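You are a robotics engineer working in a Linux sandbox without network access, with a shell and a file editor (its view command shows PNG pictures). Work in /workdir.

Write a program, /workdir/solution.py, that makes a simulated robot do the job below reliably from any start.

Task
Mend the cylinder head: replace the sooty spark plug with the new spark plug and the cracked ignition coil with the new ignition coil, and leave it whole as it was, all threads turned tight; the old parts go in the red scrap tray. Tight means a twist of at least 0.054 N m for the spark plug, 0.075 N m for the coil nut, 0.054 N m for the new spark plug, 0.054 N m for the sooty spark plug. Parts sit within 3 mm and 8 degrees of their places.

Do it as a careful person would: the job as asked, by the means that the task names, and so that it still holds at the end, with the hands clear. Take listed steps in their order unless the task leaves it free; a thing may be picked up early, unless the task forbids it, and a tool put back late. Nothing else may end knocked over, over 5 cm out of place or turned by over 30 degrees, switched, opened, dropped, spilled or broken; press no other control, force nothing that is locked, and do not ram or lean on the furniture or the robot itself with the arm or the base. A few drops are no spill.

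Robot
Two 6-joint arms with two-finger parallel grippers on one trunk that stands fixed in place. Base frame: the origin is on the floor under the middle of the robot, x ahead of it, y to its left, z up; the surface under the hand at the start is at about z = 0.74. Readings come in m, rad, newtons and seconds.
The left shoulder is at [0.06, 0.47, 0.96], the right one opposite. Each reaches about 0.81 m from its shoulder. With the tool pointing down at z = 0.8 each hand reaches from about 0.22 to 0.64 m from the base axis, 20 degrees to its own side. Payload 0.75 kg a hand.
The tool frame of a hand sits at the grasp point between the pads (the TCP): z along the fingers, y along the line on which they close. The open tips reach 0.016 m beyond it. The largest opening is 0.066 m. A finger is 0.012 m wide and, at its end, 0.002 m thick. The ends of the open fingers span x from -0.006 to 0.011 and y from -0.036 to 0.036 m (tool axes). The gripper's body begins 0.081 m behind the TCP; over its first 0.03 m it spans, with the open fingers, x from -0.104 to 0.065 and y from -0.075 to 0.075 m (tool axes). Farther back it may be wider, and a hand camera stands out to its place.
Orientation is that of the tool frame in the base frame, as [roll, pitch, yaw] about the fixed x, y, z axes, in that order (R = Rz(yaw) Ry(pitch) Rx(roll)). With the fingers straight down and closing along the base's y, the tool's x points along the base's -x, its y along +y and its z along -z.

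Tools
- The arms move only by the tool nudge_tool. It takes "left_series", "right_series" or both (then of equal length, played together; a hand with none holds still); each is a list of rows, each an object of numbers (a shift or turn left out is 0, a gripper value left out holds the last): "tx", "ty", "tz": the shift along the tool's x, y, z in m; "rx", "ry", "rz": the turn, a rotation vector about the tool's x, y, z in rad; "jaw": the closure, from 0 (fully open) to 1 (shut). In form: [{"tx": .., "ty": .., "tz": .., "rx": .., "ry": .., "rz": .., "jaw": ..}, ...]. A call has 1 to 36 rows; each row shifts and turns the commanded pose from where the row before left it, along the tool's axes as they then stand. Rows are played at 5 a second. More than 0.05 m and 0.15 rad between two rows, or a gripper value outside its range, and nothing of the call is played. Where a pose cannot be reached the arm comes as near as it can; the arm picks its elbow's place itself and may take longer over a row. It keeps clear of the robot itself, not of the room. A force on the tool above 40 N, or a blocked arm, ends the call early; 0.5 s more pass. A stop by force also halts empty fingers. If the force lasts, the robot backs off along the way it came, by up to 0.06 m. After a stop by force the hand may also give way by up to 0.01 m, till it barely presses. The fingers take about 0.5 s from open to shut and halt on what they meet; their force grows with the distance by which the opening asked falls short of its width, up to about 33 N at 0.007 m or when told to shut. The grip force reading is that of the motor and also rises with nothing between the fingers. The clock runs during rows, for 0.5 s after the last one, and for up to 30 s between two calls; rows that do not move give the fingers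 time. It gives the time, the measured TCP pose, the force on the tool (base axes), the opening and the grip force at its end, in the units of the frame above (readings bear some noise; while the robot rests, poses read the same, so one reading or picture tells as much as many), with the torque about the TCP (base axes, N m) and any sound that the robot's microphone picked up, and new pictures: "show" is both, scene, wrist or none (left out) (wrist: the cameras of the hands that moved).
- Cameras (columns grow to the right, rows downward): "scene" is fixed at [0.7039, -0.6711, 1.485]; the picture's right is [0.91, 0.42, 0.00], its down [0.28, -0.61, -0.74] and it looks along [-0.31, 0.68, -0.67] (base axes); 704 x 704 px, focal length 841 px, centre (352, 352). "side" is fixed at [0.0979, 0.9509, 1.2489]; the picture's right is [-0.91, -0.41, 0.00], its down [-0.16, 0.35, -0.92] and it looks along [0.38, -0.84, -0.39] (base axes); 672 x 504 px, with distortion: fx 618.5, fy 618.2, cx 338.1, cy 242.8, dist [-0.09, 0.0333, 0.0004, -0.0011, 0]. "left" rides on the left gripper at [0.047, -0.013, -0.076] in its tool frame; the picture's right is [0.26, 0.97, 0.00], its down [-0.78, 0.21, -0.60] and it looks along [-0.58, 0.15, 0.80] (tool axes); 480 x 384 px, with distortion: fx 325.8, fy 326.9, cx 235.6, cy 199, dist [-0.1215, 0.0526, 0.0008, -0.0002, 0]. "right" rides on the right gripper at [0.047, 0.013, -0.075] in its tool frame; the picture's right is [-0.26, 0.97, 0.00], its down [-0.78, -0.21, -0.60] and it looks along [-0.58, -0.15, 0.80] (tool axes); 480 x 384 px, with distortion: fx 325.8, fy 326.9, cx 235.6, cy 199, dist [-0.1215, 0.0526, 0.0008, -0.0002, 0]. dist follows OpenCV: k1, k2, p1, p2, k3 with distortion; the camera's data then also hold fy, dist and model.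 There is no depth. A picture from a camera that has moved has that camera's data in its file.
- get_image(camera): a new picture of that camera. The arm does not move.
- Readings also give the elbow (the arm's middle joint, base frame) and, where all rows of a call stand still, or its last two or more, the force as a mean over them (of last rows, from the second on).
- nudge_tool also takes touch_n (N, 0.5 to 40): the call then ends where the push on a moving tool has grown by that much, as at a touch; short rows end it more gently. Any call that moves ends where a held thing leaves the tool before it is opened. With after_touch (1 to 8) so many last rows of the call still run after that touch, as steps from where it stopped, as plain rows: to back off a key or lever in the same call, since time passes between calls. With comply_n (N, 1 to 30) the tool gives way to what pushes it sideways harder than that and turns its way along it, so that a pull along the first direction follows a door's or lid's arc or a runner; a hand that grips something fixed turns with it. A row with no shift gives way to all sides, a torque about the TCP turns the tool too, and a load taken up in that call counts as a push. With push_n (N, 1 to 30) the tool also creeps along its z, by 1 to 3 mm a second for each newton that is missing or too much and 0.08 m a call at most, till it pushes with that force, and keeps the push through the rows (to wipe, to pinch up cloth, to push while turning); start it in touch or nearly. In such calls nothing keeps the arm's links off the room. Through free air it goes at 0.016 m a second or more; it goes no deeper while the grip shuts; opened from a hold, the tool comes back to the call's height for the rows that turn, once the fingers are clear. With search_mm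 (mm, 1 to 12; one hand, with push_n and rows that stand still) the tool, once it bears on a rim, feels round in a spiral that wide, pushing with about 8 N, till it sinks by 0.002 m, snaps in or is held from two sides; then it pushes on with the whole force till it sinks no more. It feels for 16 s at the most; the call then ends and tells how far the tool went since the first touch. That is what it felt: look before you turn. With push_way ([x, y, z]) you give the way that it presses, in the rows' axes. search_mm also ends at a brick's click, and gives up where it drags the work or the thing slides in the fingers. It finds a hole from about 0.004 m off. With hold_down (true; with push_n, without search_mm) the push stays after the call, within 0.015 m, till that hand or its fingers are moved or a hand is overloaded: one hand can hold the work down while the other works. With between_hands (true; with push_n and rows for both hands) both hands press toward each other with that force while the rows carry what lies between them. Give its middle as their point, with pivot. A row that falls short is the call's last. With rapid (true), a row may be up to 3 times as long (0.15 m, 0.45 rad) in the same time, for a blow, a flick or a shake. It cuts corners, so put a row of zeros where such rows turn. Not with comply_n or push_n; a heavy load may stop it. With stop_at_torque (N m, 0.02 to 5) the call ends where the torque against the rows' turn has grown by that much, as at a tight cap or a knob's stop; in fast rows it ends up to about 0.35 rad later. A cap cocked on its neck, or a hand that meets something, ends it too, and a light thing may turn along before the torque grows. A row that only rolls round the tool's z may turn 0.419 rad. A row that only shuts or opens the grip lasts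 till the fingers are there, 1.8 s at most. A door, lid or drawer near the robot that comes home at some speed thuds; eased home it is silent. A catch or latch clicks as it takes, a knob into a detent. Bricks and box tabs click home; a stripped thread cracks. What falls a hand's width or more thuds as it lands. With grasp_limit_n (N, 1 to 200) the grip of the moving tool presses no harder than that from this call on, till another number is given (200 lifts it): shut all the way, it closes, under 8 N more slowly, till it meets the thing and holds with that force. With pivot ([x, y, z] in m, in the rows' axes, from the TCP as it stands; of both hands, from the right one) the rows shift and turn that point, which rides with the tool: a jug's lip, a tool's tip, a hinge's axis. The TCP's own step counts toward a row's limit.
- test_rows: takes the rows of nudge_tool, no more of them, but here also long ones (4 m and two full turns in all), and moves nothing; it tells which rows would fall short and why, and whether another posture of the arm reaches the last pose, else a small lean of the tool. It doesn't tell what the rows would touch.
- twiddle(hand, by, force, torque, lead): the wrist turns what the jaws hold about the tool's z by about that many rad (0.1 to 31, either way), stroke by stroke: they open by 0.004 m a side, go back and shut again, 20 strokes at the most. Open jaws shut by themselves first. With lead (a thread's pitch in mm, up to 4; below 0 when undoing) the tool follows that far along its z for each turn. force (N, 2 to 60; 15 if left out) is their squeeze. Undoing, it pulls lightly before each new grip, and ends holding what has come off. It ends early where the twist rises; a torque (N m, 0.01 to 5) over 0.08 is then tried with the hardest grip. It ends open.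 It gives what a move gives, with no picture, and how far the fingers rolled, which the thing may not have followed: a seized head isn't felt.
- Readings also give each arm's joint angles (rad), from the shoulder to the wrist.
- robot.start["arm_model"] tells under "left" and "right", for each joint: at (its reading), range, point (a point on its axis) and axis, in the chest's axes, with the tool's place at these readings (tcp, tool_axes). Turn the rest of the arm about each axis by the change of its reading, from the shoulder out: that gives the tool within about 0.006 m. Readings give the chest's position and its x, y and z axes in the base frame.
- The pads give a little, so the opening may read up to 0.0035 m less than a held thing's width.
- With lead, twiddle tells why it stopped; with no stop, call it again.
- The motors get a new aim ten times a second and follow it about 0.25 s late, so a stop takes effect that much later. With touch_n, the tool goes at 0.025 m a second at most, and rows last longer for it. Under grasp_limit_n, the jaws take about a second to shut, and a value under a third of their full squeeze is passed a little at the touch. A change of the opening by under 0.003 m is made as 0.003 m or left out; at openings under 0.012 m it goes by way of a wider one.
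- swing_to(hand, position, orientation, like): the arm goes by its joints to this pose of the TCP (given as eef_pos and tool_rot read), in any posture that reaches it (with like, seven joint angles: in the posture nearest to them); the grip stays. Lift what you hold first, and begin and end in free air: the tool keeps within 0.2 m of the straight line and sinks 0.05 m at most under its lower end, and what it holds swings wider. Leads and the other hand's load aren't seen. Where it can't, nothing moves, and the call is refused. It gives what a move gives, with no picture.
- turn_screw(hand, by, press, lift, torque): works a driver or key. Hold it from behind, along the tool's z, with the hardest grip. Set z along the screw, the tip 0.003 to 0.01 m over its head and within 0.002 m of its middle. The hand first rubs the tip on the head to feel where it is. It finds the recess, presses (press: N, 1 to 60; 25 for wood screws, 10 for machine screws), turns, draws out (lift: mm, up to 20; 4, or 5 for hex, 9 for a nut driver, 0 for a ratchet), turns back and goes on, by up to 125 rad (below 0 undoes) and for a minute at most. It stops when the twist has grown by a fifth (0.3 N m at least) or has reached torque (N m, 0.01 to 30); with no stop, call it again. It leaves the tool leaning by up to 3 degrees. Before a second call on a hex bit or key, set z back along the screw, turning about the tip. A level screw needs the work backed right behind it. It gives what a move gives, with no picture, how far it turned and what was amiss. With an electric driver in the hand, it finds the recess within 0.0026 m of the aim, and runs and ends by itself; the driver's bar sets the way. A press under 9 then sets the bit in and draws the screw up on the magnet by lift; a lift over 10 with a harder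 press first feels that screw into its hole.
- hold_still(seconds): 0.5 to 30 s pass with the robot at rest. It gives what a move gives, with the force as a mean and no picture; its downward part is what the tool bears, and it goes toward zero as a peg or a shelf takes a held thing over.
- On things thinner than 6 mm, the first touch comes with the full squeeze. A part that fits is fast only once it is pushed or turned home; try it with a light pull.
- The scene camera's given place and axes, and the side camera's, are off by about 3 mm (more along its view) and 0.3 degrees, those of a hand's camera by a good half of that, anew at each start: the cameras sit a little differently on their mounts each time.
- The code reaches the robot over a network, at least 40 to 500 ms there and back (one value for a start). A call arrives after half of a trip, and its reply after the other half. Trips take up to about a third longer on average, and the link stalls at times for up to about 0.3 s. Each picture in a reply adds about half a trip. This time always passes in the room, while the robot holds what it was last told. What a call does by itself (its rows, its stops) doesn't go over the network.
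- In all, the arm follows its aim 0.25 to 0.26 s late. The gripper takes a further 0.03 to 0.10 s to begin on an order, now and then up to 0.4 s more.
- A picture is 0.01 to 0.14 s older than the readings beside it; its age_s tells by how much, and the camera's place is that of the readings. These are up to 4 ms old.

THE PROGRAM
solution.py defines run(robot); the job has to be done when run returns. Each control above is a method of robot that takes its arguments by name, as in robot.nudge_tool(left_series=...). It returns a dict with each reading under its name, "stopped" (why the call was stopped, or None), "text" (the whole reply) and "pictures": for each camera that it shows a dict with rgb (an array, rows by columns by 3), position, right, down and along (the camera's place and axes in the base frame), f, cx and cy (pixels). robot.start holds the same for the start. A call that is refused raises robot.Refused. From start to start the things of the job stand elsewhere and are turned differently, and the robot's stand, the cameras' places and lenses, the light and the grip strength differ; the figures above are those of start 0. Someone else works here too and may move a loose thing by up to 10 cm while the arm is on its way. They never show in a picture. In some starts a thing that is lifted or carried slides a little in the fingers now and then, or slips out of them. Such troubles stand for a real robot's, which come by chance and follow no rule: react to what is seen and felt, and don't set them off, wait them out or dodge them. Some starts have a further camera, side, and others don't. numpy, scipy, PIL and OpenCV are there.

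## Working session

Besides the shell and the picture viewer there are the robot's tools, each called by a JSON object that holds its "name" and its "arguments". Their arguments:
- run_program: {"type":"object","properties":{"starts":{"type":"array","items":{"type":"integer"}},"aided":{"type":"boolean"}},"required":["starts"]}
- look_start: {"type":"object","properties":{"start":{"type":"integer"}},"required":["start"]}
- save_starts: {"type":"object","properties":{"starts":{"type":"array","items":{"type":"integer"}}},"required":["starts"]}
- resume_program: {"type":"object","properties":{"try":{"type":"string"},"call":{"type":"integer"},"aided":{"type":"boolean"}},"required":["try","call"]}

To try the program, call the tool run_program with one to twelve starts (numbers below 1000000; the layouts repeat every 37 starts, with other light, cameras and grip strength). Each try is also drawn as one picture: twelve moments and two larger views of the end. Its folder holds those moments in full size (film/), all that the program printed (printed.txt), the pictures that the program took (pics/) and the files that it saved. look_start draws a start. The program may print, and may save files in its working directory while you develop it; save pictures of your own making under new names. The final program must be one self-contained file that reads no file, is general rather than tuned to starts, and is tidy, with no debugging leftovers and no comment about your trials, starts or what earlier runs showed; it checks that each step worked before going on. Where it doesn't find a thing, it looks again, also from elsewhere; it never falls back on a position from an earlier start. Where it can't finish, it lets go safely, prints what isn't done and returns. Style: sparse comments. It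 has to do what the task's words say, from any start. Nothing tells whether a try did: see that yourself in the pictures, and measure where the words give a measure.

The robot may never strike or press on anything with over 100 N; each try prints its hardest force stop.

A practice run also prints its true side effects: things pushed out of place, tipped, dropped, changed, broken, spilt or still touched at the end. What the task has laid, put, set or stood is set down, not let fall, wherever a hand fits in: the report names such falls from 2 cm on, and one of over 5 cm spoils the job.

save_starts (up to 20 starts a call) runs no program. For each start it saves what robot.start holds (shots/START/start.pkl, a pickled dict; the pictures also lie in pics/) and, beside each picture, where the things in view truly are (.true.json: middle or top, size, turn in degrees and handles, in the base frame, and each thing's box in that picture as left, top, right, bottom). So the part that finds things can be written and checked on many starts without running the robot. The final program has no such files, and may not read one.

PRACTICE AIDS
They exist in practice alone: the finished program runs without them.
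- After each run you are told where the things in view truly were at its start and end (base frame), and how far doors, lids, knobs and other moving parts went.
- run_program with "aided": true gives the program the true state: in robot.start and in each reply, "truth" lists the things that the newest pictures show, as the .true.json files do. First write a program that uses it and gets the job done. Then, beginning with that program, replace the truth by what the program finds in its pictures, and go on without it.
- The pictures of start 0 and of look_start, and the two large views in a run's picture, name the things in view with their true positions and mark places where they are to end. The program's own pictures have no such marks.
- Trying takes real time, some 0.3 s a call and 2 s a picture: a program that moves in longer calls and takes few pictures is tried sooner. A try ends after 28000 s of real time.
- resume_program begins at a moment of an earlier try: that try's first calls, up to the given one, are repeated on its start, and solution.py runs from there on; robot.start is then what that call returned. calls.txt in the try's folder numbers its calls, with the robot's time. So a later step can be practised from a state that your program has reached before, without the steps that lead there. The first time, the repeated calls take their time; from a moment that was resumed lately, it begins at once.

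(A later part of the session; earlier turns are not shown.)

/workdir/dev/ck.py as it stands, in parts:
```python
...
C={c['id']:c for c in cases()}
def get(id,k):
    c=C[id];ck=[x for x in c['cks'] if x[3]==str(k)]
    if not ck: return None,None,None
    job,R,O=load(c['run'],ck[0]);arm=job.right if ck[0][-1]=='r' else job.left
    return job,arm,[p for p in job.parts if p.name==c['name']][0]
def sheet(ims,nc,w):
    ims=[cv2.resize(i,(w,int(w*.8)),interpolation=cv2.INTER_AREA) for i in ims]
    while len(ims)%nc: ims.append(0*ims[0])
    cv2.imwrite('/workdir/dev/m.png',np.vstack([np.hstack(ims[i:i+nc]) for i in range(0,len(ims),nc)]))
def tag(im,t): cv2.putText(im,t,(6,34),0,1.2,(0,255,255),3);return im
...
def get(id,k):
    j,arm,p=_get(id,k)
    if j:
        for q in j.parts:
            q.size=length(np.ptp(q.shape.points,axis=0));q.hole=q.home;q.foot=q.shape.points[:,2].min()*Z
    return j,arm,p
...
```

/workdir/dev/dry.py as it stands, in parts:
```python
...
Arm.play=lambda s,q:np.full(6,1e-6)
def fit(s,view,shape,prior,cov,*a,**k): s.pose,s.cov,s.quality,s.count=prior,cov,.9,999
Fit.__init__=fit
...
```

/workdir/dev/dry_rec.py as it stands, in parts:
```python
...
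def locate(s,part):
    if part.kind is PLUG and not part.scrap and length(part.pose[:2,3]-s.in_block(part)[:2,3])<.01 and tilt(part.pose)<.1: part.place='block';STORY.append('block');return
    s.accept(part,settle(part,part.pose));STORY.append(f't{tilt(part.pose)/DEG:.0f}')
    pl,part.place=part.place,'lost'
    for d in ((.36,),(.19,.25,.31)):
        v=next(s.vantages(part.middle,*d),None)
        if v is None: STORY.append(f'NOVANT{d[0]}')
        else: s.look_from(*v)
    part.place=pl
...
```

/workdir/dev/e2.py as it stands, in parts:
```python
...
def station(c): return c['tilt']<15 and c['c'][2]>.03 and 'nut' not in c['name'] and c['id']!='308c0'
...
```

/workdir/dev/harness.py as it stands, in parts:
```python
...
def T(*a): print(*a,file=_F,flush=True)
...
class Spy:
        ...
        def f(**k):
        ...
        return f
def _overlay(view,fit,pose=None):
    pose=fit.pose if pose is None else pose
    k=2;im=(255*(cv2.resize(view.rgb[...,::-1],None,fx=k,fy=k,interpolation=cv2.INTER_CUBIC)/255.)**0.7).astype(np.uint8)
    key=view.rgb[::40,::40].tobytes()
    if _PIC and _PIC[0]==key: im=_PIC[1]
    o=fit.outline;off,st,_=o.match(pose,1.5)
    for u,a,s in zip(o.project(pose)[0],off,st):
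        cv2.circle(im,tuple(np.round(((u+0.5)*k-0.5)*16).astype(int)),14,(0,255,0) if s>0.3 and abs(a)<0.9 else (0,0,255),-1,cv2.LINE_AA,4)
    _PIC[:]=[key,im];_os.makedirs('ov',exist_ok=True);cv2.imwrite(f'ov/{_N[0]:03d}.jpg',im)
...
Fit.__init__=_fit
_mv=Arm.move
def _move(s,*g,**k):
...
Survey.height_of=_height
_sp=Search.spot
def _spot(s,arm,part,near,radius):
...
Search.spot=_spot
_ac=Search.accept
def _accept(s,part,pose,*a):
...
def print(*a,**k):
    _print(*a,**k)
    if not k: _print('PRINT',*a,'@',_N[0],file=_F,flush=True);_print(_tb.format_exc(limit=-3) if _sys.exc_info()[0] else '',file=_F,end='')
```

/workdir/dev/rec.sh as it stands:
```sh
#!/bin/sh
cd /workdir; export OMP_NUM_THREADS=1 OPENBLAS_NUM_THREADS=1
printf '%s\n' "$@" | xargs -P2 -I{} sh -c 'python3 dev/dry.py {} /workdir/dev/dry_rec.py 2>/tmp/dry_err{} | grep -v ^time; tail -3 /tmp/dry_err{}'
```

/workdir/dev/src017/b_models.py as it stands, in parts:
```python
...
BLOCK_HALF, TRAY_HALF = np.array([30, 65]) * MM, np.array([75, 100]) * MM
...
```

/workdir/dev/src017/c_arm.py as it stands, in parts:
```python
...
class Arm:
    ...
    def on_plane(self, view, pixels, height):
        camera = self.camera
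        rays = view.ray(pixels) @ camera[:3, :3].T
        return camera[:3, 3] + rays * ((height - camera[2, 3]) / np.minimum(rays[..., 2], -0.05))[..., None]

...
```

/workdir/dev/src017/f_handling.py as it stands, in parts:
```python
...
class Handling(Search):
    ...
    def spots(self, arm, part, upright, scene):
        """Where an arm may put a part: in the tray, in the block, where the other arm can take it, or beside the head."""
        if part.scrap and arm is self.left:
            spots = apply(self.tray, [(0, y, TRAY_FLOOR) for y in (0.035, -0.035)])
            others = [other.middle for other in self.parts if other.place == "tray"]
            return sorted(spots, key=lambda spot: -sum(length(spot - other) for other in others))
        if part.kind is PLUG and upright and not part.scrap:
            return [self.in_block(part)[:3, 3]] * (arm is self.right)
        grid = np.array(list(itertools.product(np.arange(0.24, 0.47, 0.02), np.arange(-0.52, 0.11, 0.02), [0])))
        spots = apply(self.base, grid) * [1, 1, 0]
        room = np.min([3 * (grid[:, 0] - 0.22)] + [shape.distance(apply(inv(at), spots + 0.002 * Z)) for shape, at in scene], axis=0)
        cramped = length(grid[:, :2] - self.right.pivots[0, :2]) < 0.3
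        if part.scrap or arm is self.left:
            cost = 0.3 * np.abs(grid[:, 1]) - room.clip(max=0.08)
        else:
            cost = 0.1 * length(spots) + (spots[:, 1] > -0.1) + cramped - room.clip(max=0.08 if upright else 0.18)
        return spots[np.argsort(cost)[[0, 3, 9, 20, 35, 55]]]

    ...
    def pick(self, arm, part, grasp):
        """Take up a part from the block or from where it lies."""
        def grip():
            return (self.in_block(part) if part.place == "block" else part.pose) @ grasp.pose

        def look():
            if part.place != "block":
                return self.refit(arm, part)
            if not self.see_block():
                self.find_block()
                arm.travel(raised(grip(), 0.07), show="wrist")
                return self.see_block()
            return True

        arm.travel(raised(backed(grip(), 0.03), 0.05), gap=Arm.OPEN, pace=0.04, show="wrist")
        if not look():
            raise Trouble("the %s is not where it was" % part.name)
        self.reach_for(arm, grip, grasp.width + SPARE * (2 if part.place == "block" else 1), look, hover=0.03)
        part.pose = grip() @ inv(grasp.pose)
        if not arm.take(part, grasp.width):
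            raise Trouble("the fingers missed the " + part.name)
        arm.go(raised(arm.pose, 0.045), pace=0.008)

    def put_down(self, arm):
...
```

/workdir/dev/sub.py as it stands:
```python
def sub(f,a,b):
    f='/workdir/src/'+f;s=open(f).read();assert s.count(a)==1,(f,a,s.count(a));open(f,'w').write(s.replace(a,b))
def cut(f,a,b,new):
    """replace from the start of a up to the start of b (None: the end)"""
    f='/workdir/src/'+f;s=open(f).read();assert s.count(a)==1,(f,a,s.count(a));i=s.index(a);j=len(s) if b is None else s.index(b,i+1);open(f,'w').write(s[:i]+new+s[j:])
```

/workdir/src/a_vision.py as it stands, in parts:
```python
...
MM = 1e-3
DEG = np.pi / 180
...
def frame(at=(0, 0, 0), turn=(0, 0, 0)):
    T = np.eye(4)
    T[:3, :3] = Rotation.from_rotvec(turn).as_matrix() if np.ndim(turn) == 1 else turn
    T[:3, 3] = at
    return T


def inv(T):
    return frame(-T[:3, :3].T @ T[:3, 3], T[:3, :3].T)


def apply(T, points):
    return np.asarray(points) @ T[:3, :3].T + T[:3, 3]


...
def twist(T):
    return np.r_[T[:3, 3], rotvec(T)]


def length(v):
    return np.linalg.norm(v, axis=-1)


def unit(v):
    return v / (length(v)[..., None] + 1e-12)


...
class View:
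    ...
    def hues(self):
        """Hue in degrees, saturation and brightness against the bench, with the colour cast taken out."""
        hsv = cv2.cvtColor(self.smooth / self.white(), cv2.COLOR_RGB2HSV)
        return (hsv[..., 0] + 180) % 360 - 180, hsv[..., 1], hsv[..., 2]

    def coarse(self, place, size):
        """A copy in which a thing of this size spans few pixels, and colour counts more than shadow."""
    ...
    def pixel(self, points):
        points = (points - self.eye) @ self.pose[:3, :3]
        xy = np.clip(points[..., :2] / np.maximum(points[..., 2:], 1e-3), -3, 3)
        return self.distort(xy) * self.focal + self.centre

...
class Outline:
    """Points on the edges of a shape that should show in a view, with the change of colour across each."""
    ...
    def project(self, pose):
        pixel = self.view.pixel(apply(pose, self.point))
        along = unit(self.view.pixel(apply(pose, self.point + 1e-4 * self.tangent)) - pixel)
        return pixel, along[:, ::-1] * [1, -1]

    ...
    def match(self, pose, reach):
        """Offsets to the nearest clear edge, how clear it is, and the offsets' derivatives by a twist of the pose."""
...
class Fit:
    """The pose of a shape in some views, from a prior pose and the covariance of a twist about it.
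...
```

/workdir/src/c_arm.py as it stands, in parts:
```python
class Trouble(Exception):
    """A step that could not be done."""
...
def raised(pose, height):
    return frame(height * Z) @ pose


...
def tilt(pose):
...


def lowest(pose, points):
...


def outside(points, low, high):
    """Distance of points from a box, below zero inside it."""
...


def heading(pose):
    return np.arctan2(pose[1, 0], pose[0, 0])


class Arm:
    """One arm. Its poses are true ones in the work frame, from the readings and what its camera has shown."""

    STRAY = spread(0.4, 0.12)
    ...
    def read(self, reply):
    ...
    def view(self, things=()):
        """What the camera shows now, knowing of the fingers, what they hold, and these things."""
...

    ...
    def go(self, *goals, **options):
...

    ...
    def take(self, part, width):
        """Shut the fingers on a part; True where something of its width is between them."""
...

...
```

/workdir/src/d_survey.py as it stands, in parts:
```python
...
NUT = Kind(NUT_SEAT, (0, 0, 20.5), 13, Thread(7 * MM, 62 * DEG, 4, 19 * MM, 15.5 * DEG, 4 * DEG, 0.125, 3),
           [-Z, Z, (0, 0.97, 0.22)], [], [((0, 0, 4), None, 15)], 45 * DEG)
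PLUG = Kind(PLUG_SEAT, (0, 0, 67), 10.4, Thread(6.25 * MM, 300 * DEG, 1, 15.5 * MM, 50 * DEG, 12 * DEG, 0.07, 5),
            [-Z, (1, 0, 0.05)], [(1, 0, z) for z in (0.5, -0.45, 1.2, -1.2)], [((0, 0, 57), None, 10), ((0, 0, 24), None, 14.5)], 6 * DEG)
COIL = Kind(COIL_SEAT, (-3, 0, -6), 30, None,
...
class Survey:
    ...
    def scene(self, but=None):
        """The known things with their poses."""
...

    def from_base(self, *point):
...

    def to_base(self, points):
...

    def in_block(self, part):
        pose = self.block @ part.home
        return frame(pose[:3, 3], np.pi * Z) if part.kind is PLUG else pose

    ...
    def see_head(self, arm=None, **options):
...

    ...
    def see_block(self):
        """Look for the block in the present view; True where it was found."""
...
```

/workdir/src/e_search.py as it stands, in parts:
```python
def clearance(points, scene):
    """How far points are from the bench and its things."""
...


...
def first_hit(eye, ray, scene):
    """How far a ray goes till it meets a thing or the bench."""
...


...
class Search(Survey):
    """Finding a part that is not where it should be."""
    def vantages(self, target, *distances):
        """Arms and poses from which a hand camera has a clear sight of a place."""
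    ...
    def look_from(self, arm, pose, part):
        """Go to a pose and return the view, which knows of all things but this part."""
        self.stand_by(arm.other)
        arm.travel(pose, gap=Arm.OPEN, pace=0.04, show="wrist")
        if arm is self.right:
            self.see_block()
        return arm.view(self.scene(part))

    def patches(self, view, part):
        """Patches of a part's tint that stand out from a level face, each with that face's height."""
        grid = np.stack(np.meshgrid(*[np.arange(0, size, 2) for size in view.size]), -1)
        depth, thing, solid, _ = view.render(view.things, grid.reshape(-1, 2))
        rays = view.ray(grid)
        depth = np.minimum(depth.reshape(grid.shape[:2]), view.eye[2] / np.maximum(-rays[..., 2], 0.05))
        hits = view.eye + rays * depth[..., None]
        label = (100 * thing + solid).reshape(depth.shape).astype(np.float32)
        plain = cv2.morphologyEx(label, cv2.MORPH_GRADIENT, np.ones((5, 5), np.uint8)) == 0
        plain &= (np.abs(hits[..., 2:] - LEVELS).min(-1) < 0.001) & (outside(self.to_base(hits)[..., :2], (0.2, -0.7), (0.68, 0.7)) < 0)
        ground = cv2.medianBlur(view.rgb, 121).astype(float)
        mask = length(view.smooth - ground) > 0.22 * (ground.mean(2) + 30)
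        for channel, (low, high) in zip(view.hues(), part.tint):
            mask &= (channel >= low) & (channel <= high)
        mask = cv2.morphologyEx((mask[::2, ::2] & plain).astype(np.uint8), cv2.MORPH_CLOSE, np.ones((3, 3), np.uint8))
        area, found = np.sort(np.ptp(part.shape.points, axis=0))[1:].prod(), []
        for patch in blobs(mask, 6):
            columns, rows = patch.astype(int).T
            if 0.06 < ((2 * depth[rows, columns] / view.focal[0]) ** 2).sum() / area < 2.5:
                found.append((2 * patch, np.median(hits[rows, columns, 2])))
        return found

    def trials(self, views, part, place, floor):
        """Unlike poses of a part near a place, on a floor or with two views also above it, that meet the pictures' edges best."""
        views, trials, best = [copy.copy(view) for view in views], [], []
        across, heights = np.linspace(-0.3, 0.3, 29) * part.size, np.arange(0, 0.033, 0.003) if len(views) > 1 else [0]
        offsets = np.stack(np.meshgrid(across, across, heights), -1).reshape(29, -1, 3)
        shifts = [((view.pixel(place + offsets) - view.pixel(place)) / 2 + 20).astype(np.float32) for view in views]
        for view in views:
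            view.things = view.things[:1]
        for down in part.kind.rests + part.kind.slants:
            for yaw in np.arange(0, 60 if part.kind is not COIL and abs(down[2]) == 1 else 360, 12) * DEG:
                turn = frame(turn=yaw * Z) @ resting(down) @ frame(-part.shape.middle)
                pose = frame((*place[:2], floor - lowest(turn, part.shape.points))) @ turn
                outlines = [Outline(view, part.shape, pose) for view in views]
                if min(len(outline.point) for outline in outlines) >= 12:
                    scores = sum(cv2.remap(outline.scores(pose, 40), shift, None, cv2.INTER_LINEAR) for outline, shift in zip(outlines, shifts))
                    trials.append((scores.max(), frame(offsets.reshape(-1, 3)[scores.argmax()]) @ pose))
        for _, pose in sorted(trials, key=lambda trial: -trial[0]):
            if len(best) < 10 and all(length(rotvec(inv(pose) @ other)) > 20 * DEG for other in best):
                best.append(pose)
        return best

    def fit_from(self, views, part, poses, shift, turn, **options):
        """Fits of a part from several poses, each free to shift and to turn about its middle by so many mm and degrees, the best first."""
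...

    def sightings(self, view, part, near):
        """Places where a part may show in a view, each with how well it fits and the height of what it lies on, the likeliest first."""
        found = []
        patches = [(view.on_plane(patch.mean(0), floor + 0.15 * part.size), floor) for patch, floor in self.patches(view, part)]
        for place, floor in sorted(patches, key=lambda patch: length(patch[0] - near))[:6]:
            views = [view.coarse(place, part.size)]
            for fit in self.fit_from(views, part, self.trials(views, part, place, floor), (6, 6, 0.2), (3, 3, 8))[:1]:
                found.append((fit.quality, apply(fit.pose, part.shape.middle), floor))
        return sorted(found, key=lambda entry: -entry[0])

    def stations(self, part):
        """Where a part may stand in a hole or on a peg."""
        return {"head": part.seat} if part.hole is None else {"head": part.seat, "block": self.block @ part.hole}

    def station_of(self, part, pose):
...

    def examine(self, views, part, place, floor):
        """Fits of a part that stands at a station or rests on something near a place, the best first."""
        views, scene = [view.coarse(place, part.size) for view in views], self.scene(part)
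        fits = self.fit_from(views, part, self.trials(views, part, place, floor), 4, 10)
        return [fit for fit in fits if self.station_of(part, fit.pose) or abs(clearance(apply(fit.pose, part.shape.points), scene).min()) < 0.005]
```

```bash
cd /workdir; cat > /tmp/v.py <<'EOF'
exec(open('/workdir/dev/ck.py').read())
ims=[]
for id in ('302d0','303d0','310d0'):
    for k in (2,3):
        j,a,p=get(id,k);v=a.view(j.scene(p));st=j.stations(p)['block'];u=v.pixel(apply(st,p.shape.middle))
        k_=3;M=np.array([[k_,0,200-k_*u[0]],[0,k_,200-k_*u[1]]]);im=cv2.warpAffine(v.rgb[...,::-1],M,(400,400),flags=cv2.INTER_CUBIC)
        o=Outline(v,p.shape,st)
        for q in o.project(st)[0]@M[:,:2].T+M[:,2]: cv2.circle(im,tuple(q.round().astype(int)),1,(0,0,255),-1)
        ims.append(im)
cv2.imwrite('dev/m.png',np.vstack([np.hstack(ims[0::2]),np.hstack(ims[1::2])]))
EOF
python3 /tmp/v.py
```

```text
(no output)
```

View /workdir/dev/m.png

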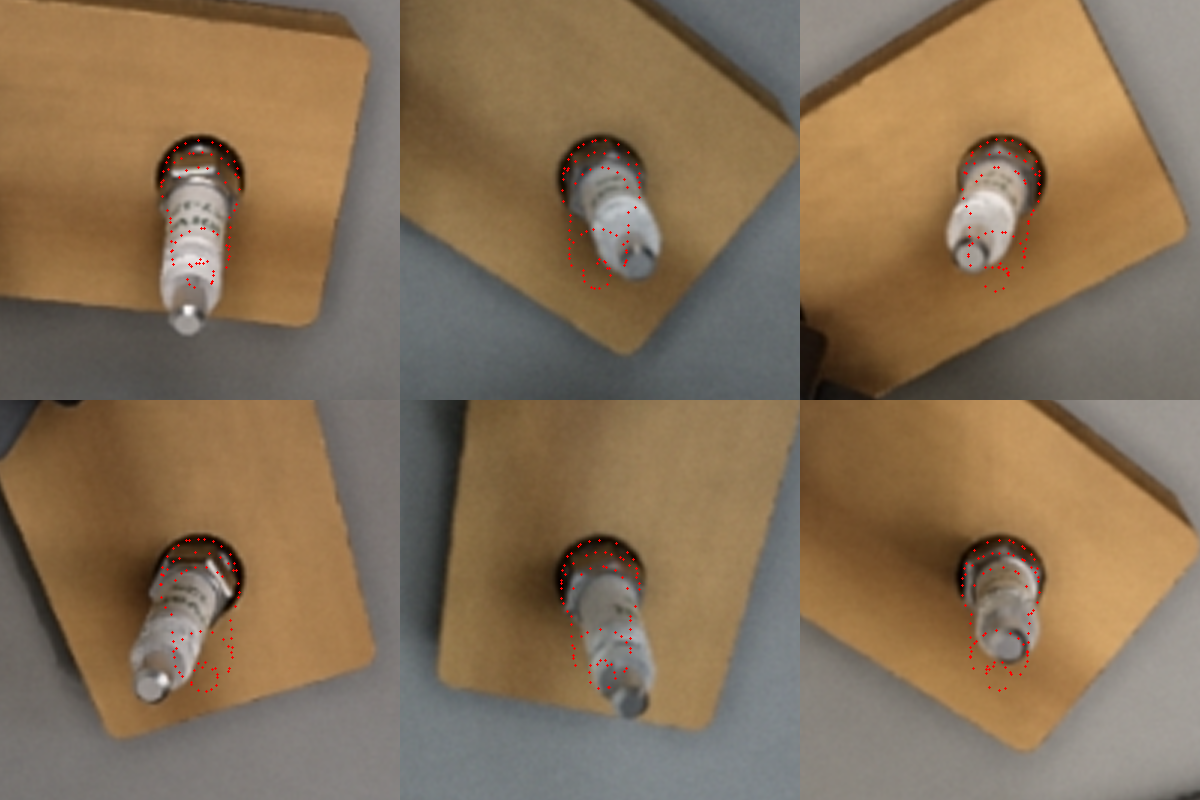

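```bash
cd /workdir; cat > /tmp/ed.py <<'EOF'
exec(open('/workdir/dev/sub.py').read())
sub('d_survey.py','(0.5, -0.45, 1.2, -1.2)]','(0.5, -0.45, 1.2, -1.2, -7)]')
EOF
python3 /tmp/ed.py; export OMP_NUM_THREADS=1 OPENBLAS_NUM_THREADS=1; time python3 dev/e3.py d0 c0
cat > /tmp/ed.py <<'EOF'
exec(open('/workdir/dev/sub.py').read())
sub('e_search.py','''        for view in views:
            view.things = view.things[:1]
''','''        for view in views:
            view.things = [thing for thing in view.things if len(thing[0].planes) < 20]
''')
EOF
python3 /tmp/ed.py;time python3 dev/e3.py d0 c0 e0
```

```text
300d0 newplug t0 y-76 [ -12. -187.   41.]: block block e[1.1 0.5 0.8] t2 h37 foot[-1.2  0.6  0.5] q0.67 n105 6s
302d0 newplug t9 y-78 [  34. -186.   41.]: block block e[ 0.6 -0.1  0.7] t8 h-23 foot[-2.3  0.6  1. ] q0.69 n115 next 0.26 t107 6s
303d0 newplug t8 y-123 [  87. -156.   41.]: block block e[-7.1  0.  -2.7] t5 h165 foot[-5.2  4.  -1.4] q0.14 n89 6s
310d0 newplug t7 y-55 [  37. -140.   41.]: block block e[ 0.8 -0.   1.7] t6 h-90 foot[-0.3  0.8  2.5] q0.63 n105 next 0.05 t141 6s
304c0 sooplug t0 y42 [  0.   0. 100.]: head head e[ 0.3 -0.1  0.7] t0 h47 foot[0.2 0.  6.9] q0.64 n126 8s
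306c0 sooplug t0 y53 [  0.   0. 100.]: head head e[ 0.2 -0.   0.9] t0 h1 foot[ 0.  -0.   7.1] q0.73 n127 next 0.16 t134 8s
301e0 newcoil t0 y-83 [  35. -158.   38.]: block block e[-0.  -1.7  0.5] t1 h-138 foot[ 0.1 -0.7  0.4] q0.88 n204 next 0.29 t70 11s
305e0 newcoil t11 y-82 [-119. -190.   39.]: block block e[-2.9 -1.1  2.4] t12 h-136 foot[ 2.4 -0.7  3. ] q0.80 n198 next 0.20 t68 11s
309e0 newcoil t0 y-64 [  61. -257.   38.]: block block e[-0.1 -2.  -0.8] t2 h-119 foot[ 1.6 -0.1  0.1] q0.91 n206 next 0.52 t77 11s
300d0 newplug t0 y-76 [ -12. -187.   41.]: block block e[0.9 0.4 1.3] t2 h-48 foot[-1.6  0.4  1.1] q0.68 n107 8s
302d0 newplug t9 y-78 [  34. -186.   41.]: block block e[ 0.6 -0.1  0.7] t8 h-23 foot[-2.3  0.6  1. ] q0.69 n115 next 0.13 t59 8s
303d0 newplug t8 y-123 [  87. -156.   41.]: block block e[-1.2 -1.5 -1.6] t7 h93 foot[-0.7 -1.5 -0.2] q0.59 n109 next 0.16 t71 8s
310d0 newplug t7 y-55 [  37. -140.   41.]: block block e[0.6 0.  2.4] t6 h-114 foot[-0.4  1.1  3.2] q0.71 n106 next 0.10 t67 8s
304c0 sooplug t0 y42 [  0.   0. 100.]: head head e[ 0.3 -0.1  0.7] t0 h47 foot[0.2 0.  6.9] q0.64 n126 9s
306c0 sooplug t0 y53 [  0.   0. 100.]: head head e[ 0.2 -0.   0.9] t0 h1 foot[ 0.  -0.   7.1] q0.73 n127 next 0.16 t134 9s
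real	0m22.103s
user	0m41.326s
sys	0m0.897s

real	0m44.808s
user	1m22.667s
sys	0m0.994s
```

```bash
cd /workdir; cat > /tmp/ed.py <<'EOF'
exec(open('/workdir/dev/sub.py').read())
sub('e_search.py','''        for view in views:
            view.things = [thing for thing in view.things if len(thing[0].planes) < 20]
''','')
sub('e_search.py','views, trials, best = [copy.copy(view) for view in views], [], []','trials, best = [], []')
EOF
python3 /tmp/ed.py; export OMP_NUM_THREADS=1 OPENBLAS_NUM_THREADS=1; time M=F python3 dev/e2.py
```

```text
300a0 coi nut t0: | e2 q0.82 | e1 q0.82 F0.57 F0.52 10s
301f0 coi nut t0: | e1 q0.84 F0.42 | e1 q0.80 7s
302a0 coi nut t0: | e4 q0.78 F0.58 | e3 q0.77 10s
303f0 coi nut t0: | e3 q0.75 | e4 q0.82 F0.47 5s
304a0 coi nut t0: | e3 q0.87 | e2 q0.82 F0.50 F0.47 10s
305a0 coi nut t0: | e0 q0.78 | e3 q0.77 13s
306a0 coi nut t0: | e3 q0.72 | e3 q0.75 6s
307a0 coi nut t0: | e1 q0.83 | e1 q0.79 3s
308f0 coi nut t0: | e1 q0.71 | e3 q0.67 F0.49 8s
309a0 coi nut t0: | e1 q0.84 | e1 q0.71 8s
310a0 coi nut t0: | e1 q0.75 | e1 q0.80 6s
311f0 coi nut t0: | e2 q0.65 | e4 q0.80 4s
300b1 cracoil t90: | e4 q0.80 | e3 q0.81 F0.54 25s
301b0 cracoil t180: | e4 q0.85 F0.53 | none 24s
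302b0 cracoil t76: | e7 q0.71 | e6 q0.72 25s
303b0 cracoil t90: | e4 q0.77 | e4 q0.86 15s
304b0 cracoil t90: | e23 q0.44 | none 33s
305b1 cracoil t51: | none | none 16s
306b0 cracoil t90: | none | none 1s
307b0 cracoil t90: | e3 q0.81 | e4 q0.81 F0.55 30s
308b0 cracoil t83: | none | none 1s
309b2 cracoil t180: | e5 q0.83 | e4 q0.92 19s
310b1 cracoil t71: | e6 q0.83 | e4 q0.79 26s
311b0 cracoil t180: | e2 q0.37 | e3 q0.41 12s
300e0 newcoil t90: | e5 q0.89 | none F0.72 F0.54 F0.47 F0.41 40s
303e0 newcoil t90: | e2 q0.93 | e2 q0.94 F0.59 F0.45 F0.44 F0.41 44s
304e0 newcoil t90: | e2 q0.89 | none F0.53 F0.49 F0.46 F0.43 F0.41 44s
306e0 newcoil t90: | e4 q0.85 | e4 q0.85 F0.65 F0.56 47s
307e0 newcoil t90: | e4 q0.78 | e4 q0.91 F0.68 F0.49 F0.48 45s
308e0 newcoil t90: | e5 q0.90 | e5 q0.91 F0.51 41s
310e0 newcoil t90: | e3 q0.90 | e4 q0.91 F0.48 46s
311e0 newcoil t90: | e4 q0.91 F0.41 | e3 q0.81 F0.50 F0.48 36s
301d0 newplug t93: | e12 q0.69 | e2 q0.71 F0.52 54s
304d0 newplug t93: | e11 q0.52 F0.45 | e9 q0.63 F0.53 F0.41 53s
305d0 newplug t93: | e14 q0.61 F0.57 F0.51 | e15 q0.59 F0.55 F0.50 F0.47 F0.46 57s
306d0 newplug t141: | e2 q0.77 F0.74 F0.53 F0.50 | e16 q0.27 F0.70 F0.46 F0.40 55s
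307d0 newplug t93: | e1 q0.66 F0.76 | none F0.61 F0.54 F0.51 F0.47 52s
308d0 newplug t93: | e16 q0.57 | e10 q0.37 F0.55 F0.47 F0.42 32s
309d0 newplug t93: | none F0.59 F0.54 | none F0.50 F0.46 56s
311d0 newplug t93: | e12 q0.54 F0.52 F0.44 | e12 q0.62 F0.65 54s
300c0 sooplug t93: | e0 q0.72 | none F0.68 F0.60 F0.56 25s
Still running in the background as job /tmp/bash_jobs.1000/54167384f907 (pid 9077).
```

```bash
sleep 200; tail -n 16 /tmp/bash_jobs.1000/54167384f907/stdout; cat /tmp/bash_jobs.1000/54167384f907/stderr
```

```text
307d0 newplug t93: | e1 q0.66 F0.76 | none F0.61 F0.54 F0.51 F0.47 52s
308d0 newplug t93: | e16 q0.57 | e10 q0.37 F0.55 F0.47 F0.42 32s
309d0 newplug t93: | none F0.59 F0.54 | none F0.50 F0.46 56s
311d0 newplug t93: | e12 q0.54 F0.52 F0.44 | e12 q0.62 F0.65 54s
300c0 sooplug t93: | e0 q0.72 | none F0.68 F0.60 F0.56 25s
301c0 sooplug t93: | e1 q0.81 F0.54 | e1 q0.78 F0.59 F0.44 29s
302c0 sooplug t86: | e9 q0.56 F0.41 | none F0.60 F0.48 F0.43 37s
303c0 sooplug t93: | e2 q0.80 | e1 q0.77 20s
304c1 sooplug t93: | e1 q0.74 | e1 q0.50 F0.44 F0.44 28s
305c0 sooplug t93: | e2 q0.87 F0.72 F0.41 | e11 q0.75 F0.53 F0.44 30s
306c1 sooplug t93: | e2 q0.90 F0.63 | none 13s
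307c0 sooplug t85: | e5 q0.66 F0.67 | e7 q0.69 F0.78 F0.66 F0.48 38s
308c0 sooplug t0: | e1 q0.60 F0.41 | e1 q0.74 F0.49 34s
309c0 sooplug t59: | none F0.53 F0.50 | e3 q0.49 15s
310c0 sooplug t93: | e2 q0.73 F0.56 F0.55 | e2 q0.77 F0.62 F0.53 34s
311c0 sooplug t93: | e0 q0.78 F0.52 | e18 q0.64 F0.55 F0.51 22s

real	12m1.002s
user	23m6.425s
sys	0m10.517s
```

```bash
cd /workdir; cat > dev/v5.py <<'EOF'
exec(open('/workdir/dev/ck.py').read())
ims=[]
for id in sys.argv[1:]:
    for k in (0,1):
        j,a,p=get(id,k);v=a.view(j.scene(p));im=cv2.resize(v.rgb[...,::-1],None,fx=2,fy=2)
        for patch,fl in j.patches(v,p):
            for u in patch: im[int(2*u[1]):int(2*u[1])+2,int(2*u[0]):int(2*u[0])+2]=(0,0,255)
        cv2.circle(im,tuple((2*v.pixel(C[id]['c'])).round().astype(int)),60,(0,255,0),2)
        ims.append(tag(im,id));print(id,C[id]['last']/MM,C[id]['c']/MM,j.to_base(C[id]['c']))
sheet(ims,4,400)
EOF
python3 dev/v5.py 305b1 306b0 308b0 309d0 304b0 311b0
```

```text
305b1 [-129.    -0.1    0. ] [-247.  -12.    6.] [ 0.187 -0.103  0.745]
305b1 [-129.    -0.1    0. ] [-247.  -12.    6.] [ 0.187 -0.103  0.745]
306b0 [-87.8 189.1   0. ] [-124. -131.   14.] [ 0.26  -0.37   0.753]
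306b0 [-87.8 189.1   0. ] [-124. -131.   14.] [ 0.26  -0.37   0.753]
308b0 [-90.1 125.5   0. ] [-115.  -34.   14.] [ 0.272 -0.17   0.752]
308b0 [-90.1 125.5   0. ] [-115.  -34.   14.] [ 0.272 -0.17   0.752]
309d0 [ 12.9 -71.1   0. ] [ -83. -218.    7.] [ 0.301 -0.357  0.746]
309d0 [ 12.9 -71.1   0. ] [ -83. -218.    7.] [ 0.301 -0.357  0.746]
304b0 [-69.5  -2.6   0. ] [-173. -124.   16.] [ 0.209 -0.159  0.756]
304b0 [-69.5  -2.6   0. ] [-173. -124.   16.] [ 0.209 -0.159  0.756]
311b0 [-91.7 108.4   0. ] [-190.  122.   33.] [ 0.193 -0.019  0.774]
311b0 [-91.7 108.4   0. ] [-190.  122.   33.] [ 0.193 -0.019  0.774]
```

View /workdir/dev/m.png

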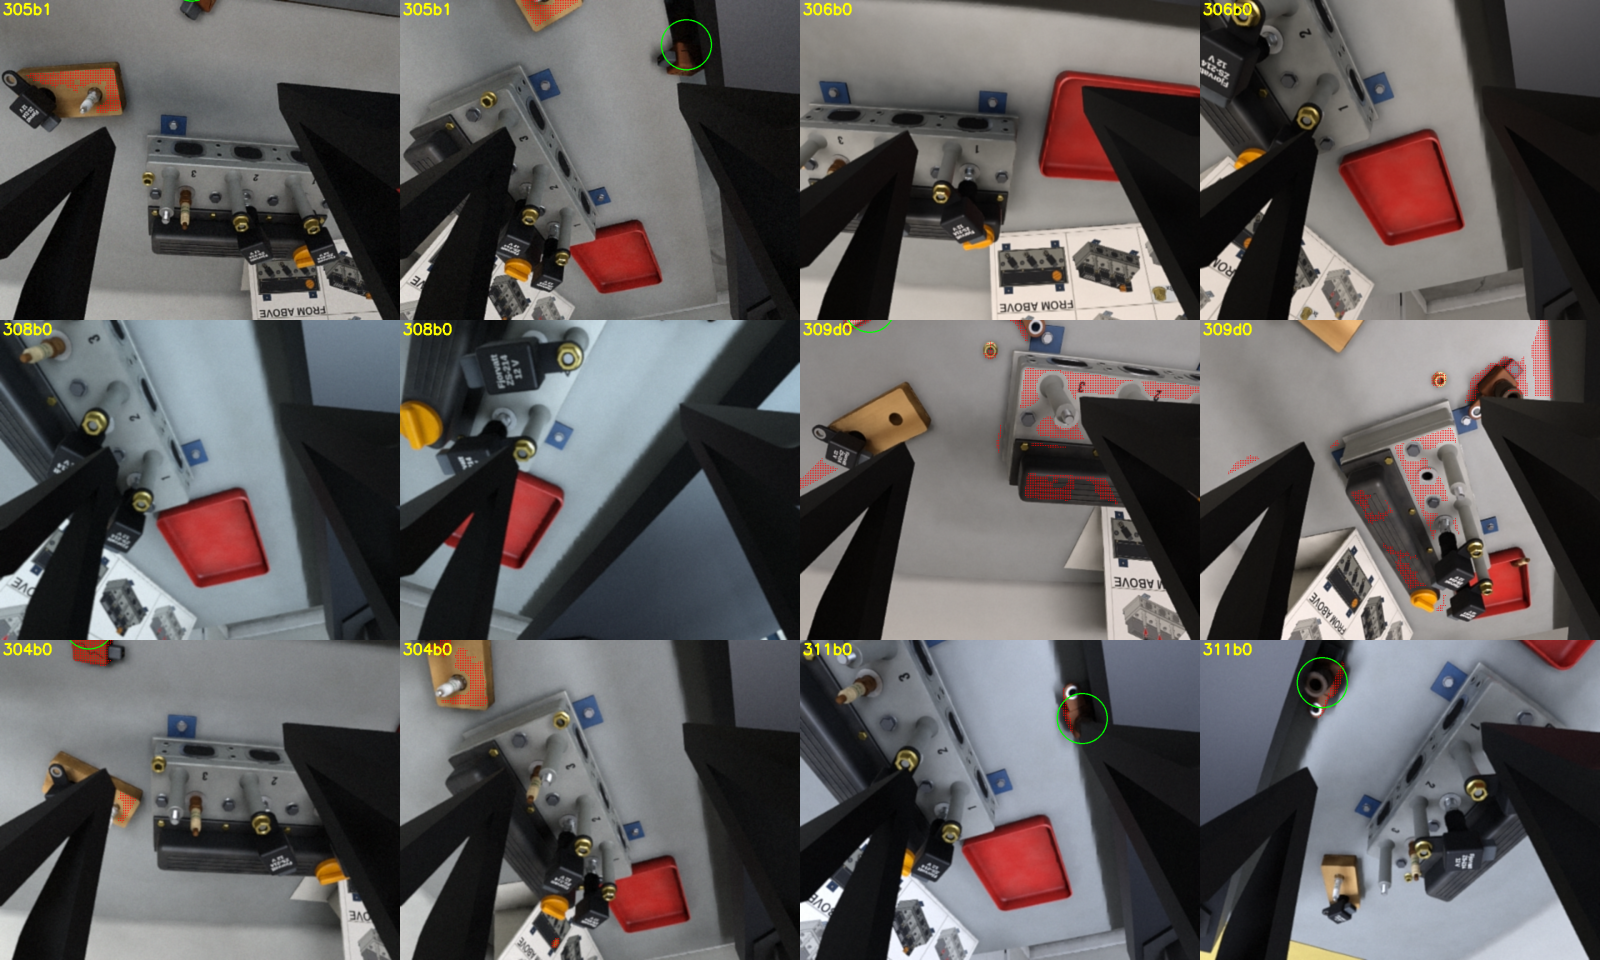

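```bash
cd /workdir; cat > /tmp/ed.py <<'EOF'
exec(open('/workdir/dev/sub.py').read())
sub('c_arm.py','''    return np.arctan2(pose[1, 0], pose[0, 0])
''','''    return np.arctan2(pose[1, 0], pose[0, 0])


def headed(pose, yaw):
    return pose @ frame(turn=(yaw - heading(pose)) * Z)
''')
sub('d_survey.py','return frame(pose[:3, 3], np.pi * Z) if part.kind is PLUG else pose','return headed(pose, np.pi) if part.kind is PLUG else pose')
sub('e_search.py','''        if arm is self.right:
            self.see_block()
        return arm.view''','''        self.see_head(arm, least=0.6)
        if arm is self.right:
            self.see_block()
        return arm.view''')
sub('e_search.py','''        ground = cv2.medianBlur(view.rgb, 121).astype(float)
        mask = length(view.smooth - ground) > 0.22 * (ground.mean(2) + 30)
        for channel, (low, high) in zip(view.hues(), part.tint):
            mask &= (channel >= low) & (channel <= high)
        mask = cv2.morphologyEx((mask[::2, ::2] & plain).astype(np.uint8), cv2.MORPH_CLOSE, np.ones((3, 3), np.uint8))
''','''        seen, ground = view.smooth[::2, ::2], cv2.medianBlur(view.rgb, 121)[::2, ::2].astype(float)
        for face in np.unique(label[plain & (label >= 0)]):
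            ground[label == face] = np.median(seen[label == face], axis=0)
        mask = plain & (length(seen - ground) > 0.22 * (ground.mean(2) + 30))
        for channel, (low, high) in zip(view.hues(), part.tint):
            mask &= ((channel >= low) & (channel <= high))[::2, ::2]
        mask = cv2.morphologyEx(mask.astype(np.uint8), cv2.MORPH_CLOSE, np.ones((3, 3), np.uint8))
''')
cut('e_search.py','    def sightings(','    def stations(','''    def sightings(self, view, part, near):
        """Places where a part may show in a view, each with the height of what it lies on, the likeliest first."""
        found = []
        patches = [(view.on_plane(patch.mean(0), floor + 0.15 * part.size), floor) for patch, floor in self.patches(view, part)]
        for place, floor in sorted(patches, key=lambda patch: length(patch[0] - near))[:6]:
            views = [view.coarse(place, part.size)]
            for fit in self.fit_from(views, part, self.trials(views, part, place, floor), (6, 6, 0.2), (3, 3, 8))[:1]:
                found.append((fit.quality, apply(fit.pose, part.shape.middle), floor))
        return [(place, floor) for quality, place, floor in sorted(found, key=lambda entry: -entry[0])[:3] if quality > 0.35]

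''')
cut('e_search.py','    def examine(',None,'''    def examine(self, part, place, floor):
        """Look closely from two sides. Returns fits of the part that stand at a station or rest on something, the best first."""
        options, scene = list(self.vantages(place, 0.19, 0.25, 0.31)), self.scene(part)
        if not options:
            return []
        eyes = np.array([apply(pose, arm.nominal_mount[:3, 3]) for arm, pose in options]) - place
        merit = length(unit(eyes) - unit(eyes[0])).clip(max=0.5) - length(eyes) - [0.2 * (arm is not options[0][0]) for arm, _ in options]
        views = [self.look_from(*options[k], part).coarse(place, part.size) for k in (0, merit.argmax())]
        fits = self.fit_from(views, part, self.trials(views, part, place, floor), 4, 10)
        return [fit for fit in fits if self.station_of(part, fit.pose) or abs(clearance(apply(fit.pose, part.shape.points), scene).min()) < 0.005]

    def settled(self, part, pose):
        """The pose in which a part lies flat on what is under it, where that is near this one."""
        downs, middle = unit(np.array(part.kind.rests, float)) @ pose[:3, :3].T, apply(pose, part.shape.middle)
        down = downs[downs[:, 2].argmin()]
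        flat = frame(middle, np.cross(down, -Z)) @ frame(-middle) @ pose
        rise = middle[2] - first_hit(middle, -Z, self.scene(part)) - lowest(flat, part.shape.points)
        return raised(flat, rise) if down[2] < -np.cos(12 * DEG) and abs(rise) < 0.0045 else pose

    def accept(self, part, pose, usual=np.pi):
        """Take a pose as that of a part. Of a nut's six like headings, that nearest to the usual one is kept."""
        part.place = self.station_of(part, pose)
        if part.place == "block":
            part.home = inv(self.block) @ pose
        elif part.place is None:
            pose = self.settled(part, pose)
            in_tray = outside(apply(inv(self.tray) @ pose, part.shape.middle)[:2], -TRAY_HALF, TRAY_HALF) < -0.012
            part.place = "tray" if in_tray and lowest(pose, part.shape.points) < 0.02 else "bench"
        if part.kind is NUT and tilt(pose) < DEG:
            pose = headed(pose, usual + (heading(pose) - usual + 30 * DEG) % (60 * DEG) - 30 * DEG)
        part.pose = pose

    def refit(self, arm, part):
        """Look for a loose part close to where it was; True where it was found."""
        view = arm.view(self.scene(part)).coarse(part.middle, part.size)
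        fit = self.fit_from([view], part, [part.pose], (6, 6, 0.2), (0.1, 0.1, 8), search=14, reach=6)[0]
        if fit.quality > 0.4:
            self.accept(part, fit.pose, heading(part.pose))
        return fit.quality > 0.4

    def guesses(self, part):
        """Lists of places where a lost part may be, outwards from where it was last known."""
        last = part.middle - first_hit(part.middle, -Z, self.scene()) * Z
        stations = [(apply(pose, part.shape.middle), lowest(pose, part.shape.points)) for pose in self.stations(part).values()]
        grid = [self.from_base(x, y, 0) * [1, 1, 0] for x in (0.26, 0.39, 0.52) for y in np.arange(-0.55, 0.56, 0.22)]
        yield [station for station in stations if length((station[0] - last)[:2]) < 0.03]
        for target, count in [(last, 2)] + [(point, 1) for point in sorted(grid, key=lambda point: length(point - last))]:
            for arm, pose in itertools.islice(self.vantages(target, 0.36), count):
                yield self.sightings(self.look_from(arm, pose, part), part, last)
            if target is last:
                yield stations

    def locate(self, part):
        """Search for a part. The longer the search, the less well the best fit has to be."""
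        part.place, tried, fits, bar = "lost", [], [], 0.58
        for guesses in self.guesses(part):
            for place, floor in guesses:
                if sum(length(place - other) < 0.02 for other in tried) < 2 and not any(fit.quality > 0.62 for fit in fits):
                    fits += self.examine(part, place, floor)
                    tried.append(place)
            if any(fit.quality > bar for fit in fits):
                return self.accept(part, max(fits, key=lambda fit: fit.quality).pose)
            bar = max(bar - 0.04, 0.43)
        raise Trouble("the %s was not found" % part.name)
''')
sub('f_handling.py','return [self.in_block(part)[:3, 3]] * (arm is self.right)','return [apply(self.block, part.hole[:3, 3])] * (arm is self.right)')
sub('f_handling.py','''        part.pose = grip() @ inv(grasp.pose)
        if not arm.take(part, grasp.width):
            raise Trouble("the fingers missed the " + part.name)
        arm.go(raised(arm.pose, 0.045), pace=0.008)
''','''        part.pose, away = grip() @ inv(grasp.pose), backed if part.place == "block" else raised
        if not arm.take(part, grasp.width):
            raise Trouble("the fingers missed the " + part.name)
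        arm.go(away(arm.pose, 0.045), pace=0.008)
''')
s=open('/workdir/dev/harness.py').read()
a=s.index('def _overlay(');b=s.index('_mv=Arm.move')
s=s[:a]+'''def _overlay(o,pose,name=''):
    view=o.view;k=2*view.rgb.shape[1]/view.size[0];key=view.rgb[::40,::40].tobytes()
    if _PIC and _PIC[0]==key and not name: im=_PIC[1]
    else: im=(255*(cv2.resize(view.rgb[...,::-1],None,fx=2,fy=2,interpolation=cv2.INTER_CUBIC)/255.)**0.7).astype(np.uint8)
    off,st,_=o.match(pose,1.5)
    for u,a,s in zip(o.project(pose)[0],off,st):
        cv2.circle(im,tuple(np.round(((u+0.5)*k-0.5)*16).astype(int)),14,(0,255,0) if s>0.3 and abs(a)<0.9 else (0,0,255),-1,cv2.LINE_AA,4)
    _PIC[:]=[key,im];_os.makedirs('ov',exist_ok=True);cv2.imwrite(f'ov/{_N[0]:03d}{name}.jpg',im)
_fi=Fit.__init__
def _fit(s,views,shape,prior,cov,*a,**k):
    _fi(s,views,shape,prior,cov,*a,**k)
    if s.count and not _Q[0]:
        if s.quality>0.3 or not k.get('search'): _overlay(s.outlines[0],s.pose)
        T(f'    fit{len(shape.planes)} n{s.count} q{s.quality:.2f} d',twist(inv(prior)@s.pose)/([MM]*3+[DEG]*3))
Fit.__init__=_fit
'''+s[b:]
a=s.index('_sp=Search.spot');b=s.index('_ac=Search.accept')
s=s[:a]+'''_ff=Search.fit_from
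def _fit_from(s,views,part,*a,**k):
    _Q[0]+=1;v=_ff(s,views,part,*a,**k);_Q[0]-=1
    if v and v[0].count:
        for i,o in enumerate(v[0].outlines): _overlay(o,v[0].pose,'ab'[i] if len(views)>1 else '')
    T(f'    fit_from{len(views)}',part.name[:9],*[f"[{apply(f.pose,part.shape.middle)/MM} t{tilt(f.pose)/DEG:.0f} q{f.quality:.2f} n{f.count}]" for f in v[:len(views)]]);return v
Search.fit_from=_fit_from
'''+s[b:]
open('/workdir/dev/harness.py','w').write(s)
s=open('/workdir/dev/dry.py').read()
s=s.replace("def fit(s,view,shape,prior,cov,*a,**k): s.pose,s.cov,s.quality,s.count=prior,cov,.9,999","def fit(s,view,shape,prior,cov,*a,**k): s.pose,s.cov,s.quality,s.count,s.outlines=prior,cov,.9,999,[]\nG['likeness']=lambda *a:1")
open('/workdir/dev/dry.py','w').write(s)
s=open('/workdir/dev/dry_rec.py').read()
s=s.replace("else: s.look_from(*v)","else: s.look_from(*v,part)")
open('/workdir/dev/dry_rec.py','w').write(s)
EOF
python3 /tmp/ed.py; sh dev/mk.sh dev/x.py; ls shots | tr '\n' ' '; time sh dev/dr.sh 0 1 2 3
```

```text
0 1 10 105 11 12 13 14 15 16 17 18 19 2 20 21 22 23 24 25 26 27 28 29 3 30 31 32 33 34 35 36 4 5 6 7 8 9 == 0       1 Done;      1 time 500.1999999999882; 
== 1       1 Done;      1 time 502.1999999999881; 
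== 3       1 Done;      1 time 499.1999999999883; 
== 2       1 Done;      1 time 497.79999999998836; 
real	0m40.837s
user	1m17.578s
sys	0m1.584s
```

```bash
cd /workdir; time N=10 sh dev/rec.sh 0 3 7 12 2>&1 | cut -c1-170
```

```text
Still running in the background as job /tmp/bash_jobs.1000/0586b792a46c (pid 9205).
```

```bash
cd /workdir; grep -l "slipped" runs/01[457]*/printed.txt runs/01[457]*/trace.txt 2>/dev/null; grep -h -i "mishap" runs/01[457]*/printed.txt | sort | uniq -c; grep -h "leaves\|left the\|no longer" runs/01[45]*/trace.txt | cut -c1-220 | head
```

```text
runs/014_start18/printed.txt
runs/015_start100/printed.txt
runs/015_start111/printed.txt
runs/017_start206/printed.txt
runs/014_start18/trace.txt
runs/015_start100/trace.txt
runs/015_start111/trace.txt
      8 Mishap: a move was refused: row 1 steps farther than a row can; nothing moved
      1 Mishap: the coil nut slipped out of the fingers
      1 Mishap: the cracked ignition coil slipped out of the fingers
      6 Mishap: the cracked ignition coil was not found
      1 Mishap: the fingers missed the coil nut
      1 Mishap: the new ignition coil slipped out of the fingers
#283 768s R   2r g0.0 F[-2 -1  5] T-0.04 z161.0 r0.59 stopped in row 2 (right hand): the held thing left the tool; the commanded pose is now the
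#200 498s R carry_over  16r g0.0 F[-1 -2  0] T0.03 heard: thud stopped in row 7 (right hand): the held thing left the tool; the commanded pose is now the NIC<-12,-102,33 y-120 t180>
#289 694s R   2r g0.0 F[-2 -2  5] T0.05 z162.0 r0.79 stopped in row 2 (right hand): the held thing left the tool; the commanded pose is now the
#230 604s R carry_over  19r g0.0 F[ 0  0 -2] T-0.03 heard: thud stopped in row 5 (right hand): the held thing left the tool; the commanded pose is now the CN<-26,-181,5 y70 t0>
#205 519s R carry_over  18r g0.0 F[-3 -2  0] T0.0 heard: thud stopped in row 14 (right hand): the held thing left the tool; the commanded pose is now th NIC<-15,-220,42 y178 t90> SB<-13,-201,14 y-83 t0>
```

```bash
cd /workdir; for d in 014_start18 015_start100 015_start111; do echo == $d; grep -E "PRINT|accept|plan|lowered" runs/$d/trace.txt | cut -c1-150 | tail -n +5; done; cat /tmp/bash_jobs.1000/0586b792a46c/stdout
```

```text
== 014_start18
== 015_start100
    lowered -0.3
    lowered 10.5
    lowered -0.7
    accept coil nut bench [ -22.8 -180.9    5.5] t0 h-172
    accept coil nut bench [ -23.  -180.7    5.6] t0 h-170
PRINT Mishap: the coil nut slipped out of the fingers @ 230
    accept coil nut bench [ -27.1 -181.6    5.3] t0 h-168
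    accept coil nut bench [ -27.  -181.7    5.3] t0 h-170
    accept coil nut bench [ -27.2 -181.2    5.4] t0 h-170
    lowered 0.4
PRINT Done @ 294
== 015_start111
    lowered -3.6
    lowered 0.3
PRINT Mishap: the new ignition coil slipped out of the fingers @ 205
    accept new ignition coil bench [ -18.9 -220.4   42. ] t88 h-180
    plan right new ignition coil 0.9s (array([ -6.7,   9.8, -10.3]), array([ -0. , -26.9, -50.6]), 0.049)
    accept new ignition coil bench [ -19.2 -220.9   42. ] t90 h180
    accept new ignition coil bench [ -19.  -221.1   42.1] t91 h180
    lowered -3.9
    accept new ignition coil bench [  12.6 -346.1   35.4] t0 h-145
    accept new ignition coil bench [  13.1 -346.7   32.7] t0 h-144
    accept new ignition coil bench [  12.6 -347.    32.6] t0 h-144
    accept new ignition coil bench [  13.2 -346.6   32.5] t0 h-144
    lowered -0.6
    accept coil nut bench [-130.8 -149.9    5.5] t0 h166
    accept coil nut bench [-130.9 -149.7    5.5] t0 h167
    lowered -0.2
PRINT Done @ 316
```

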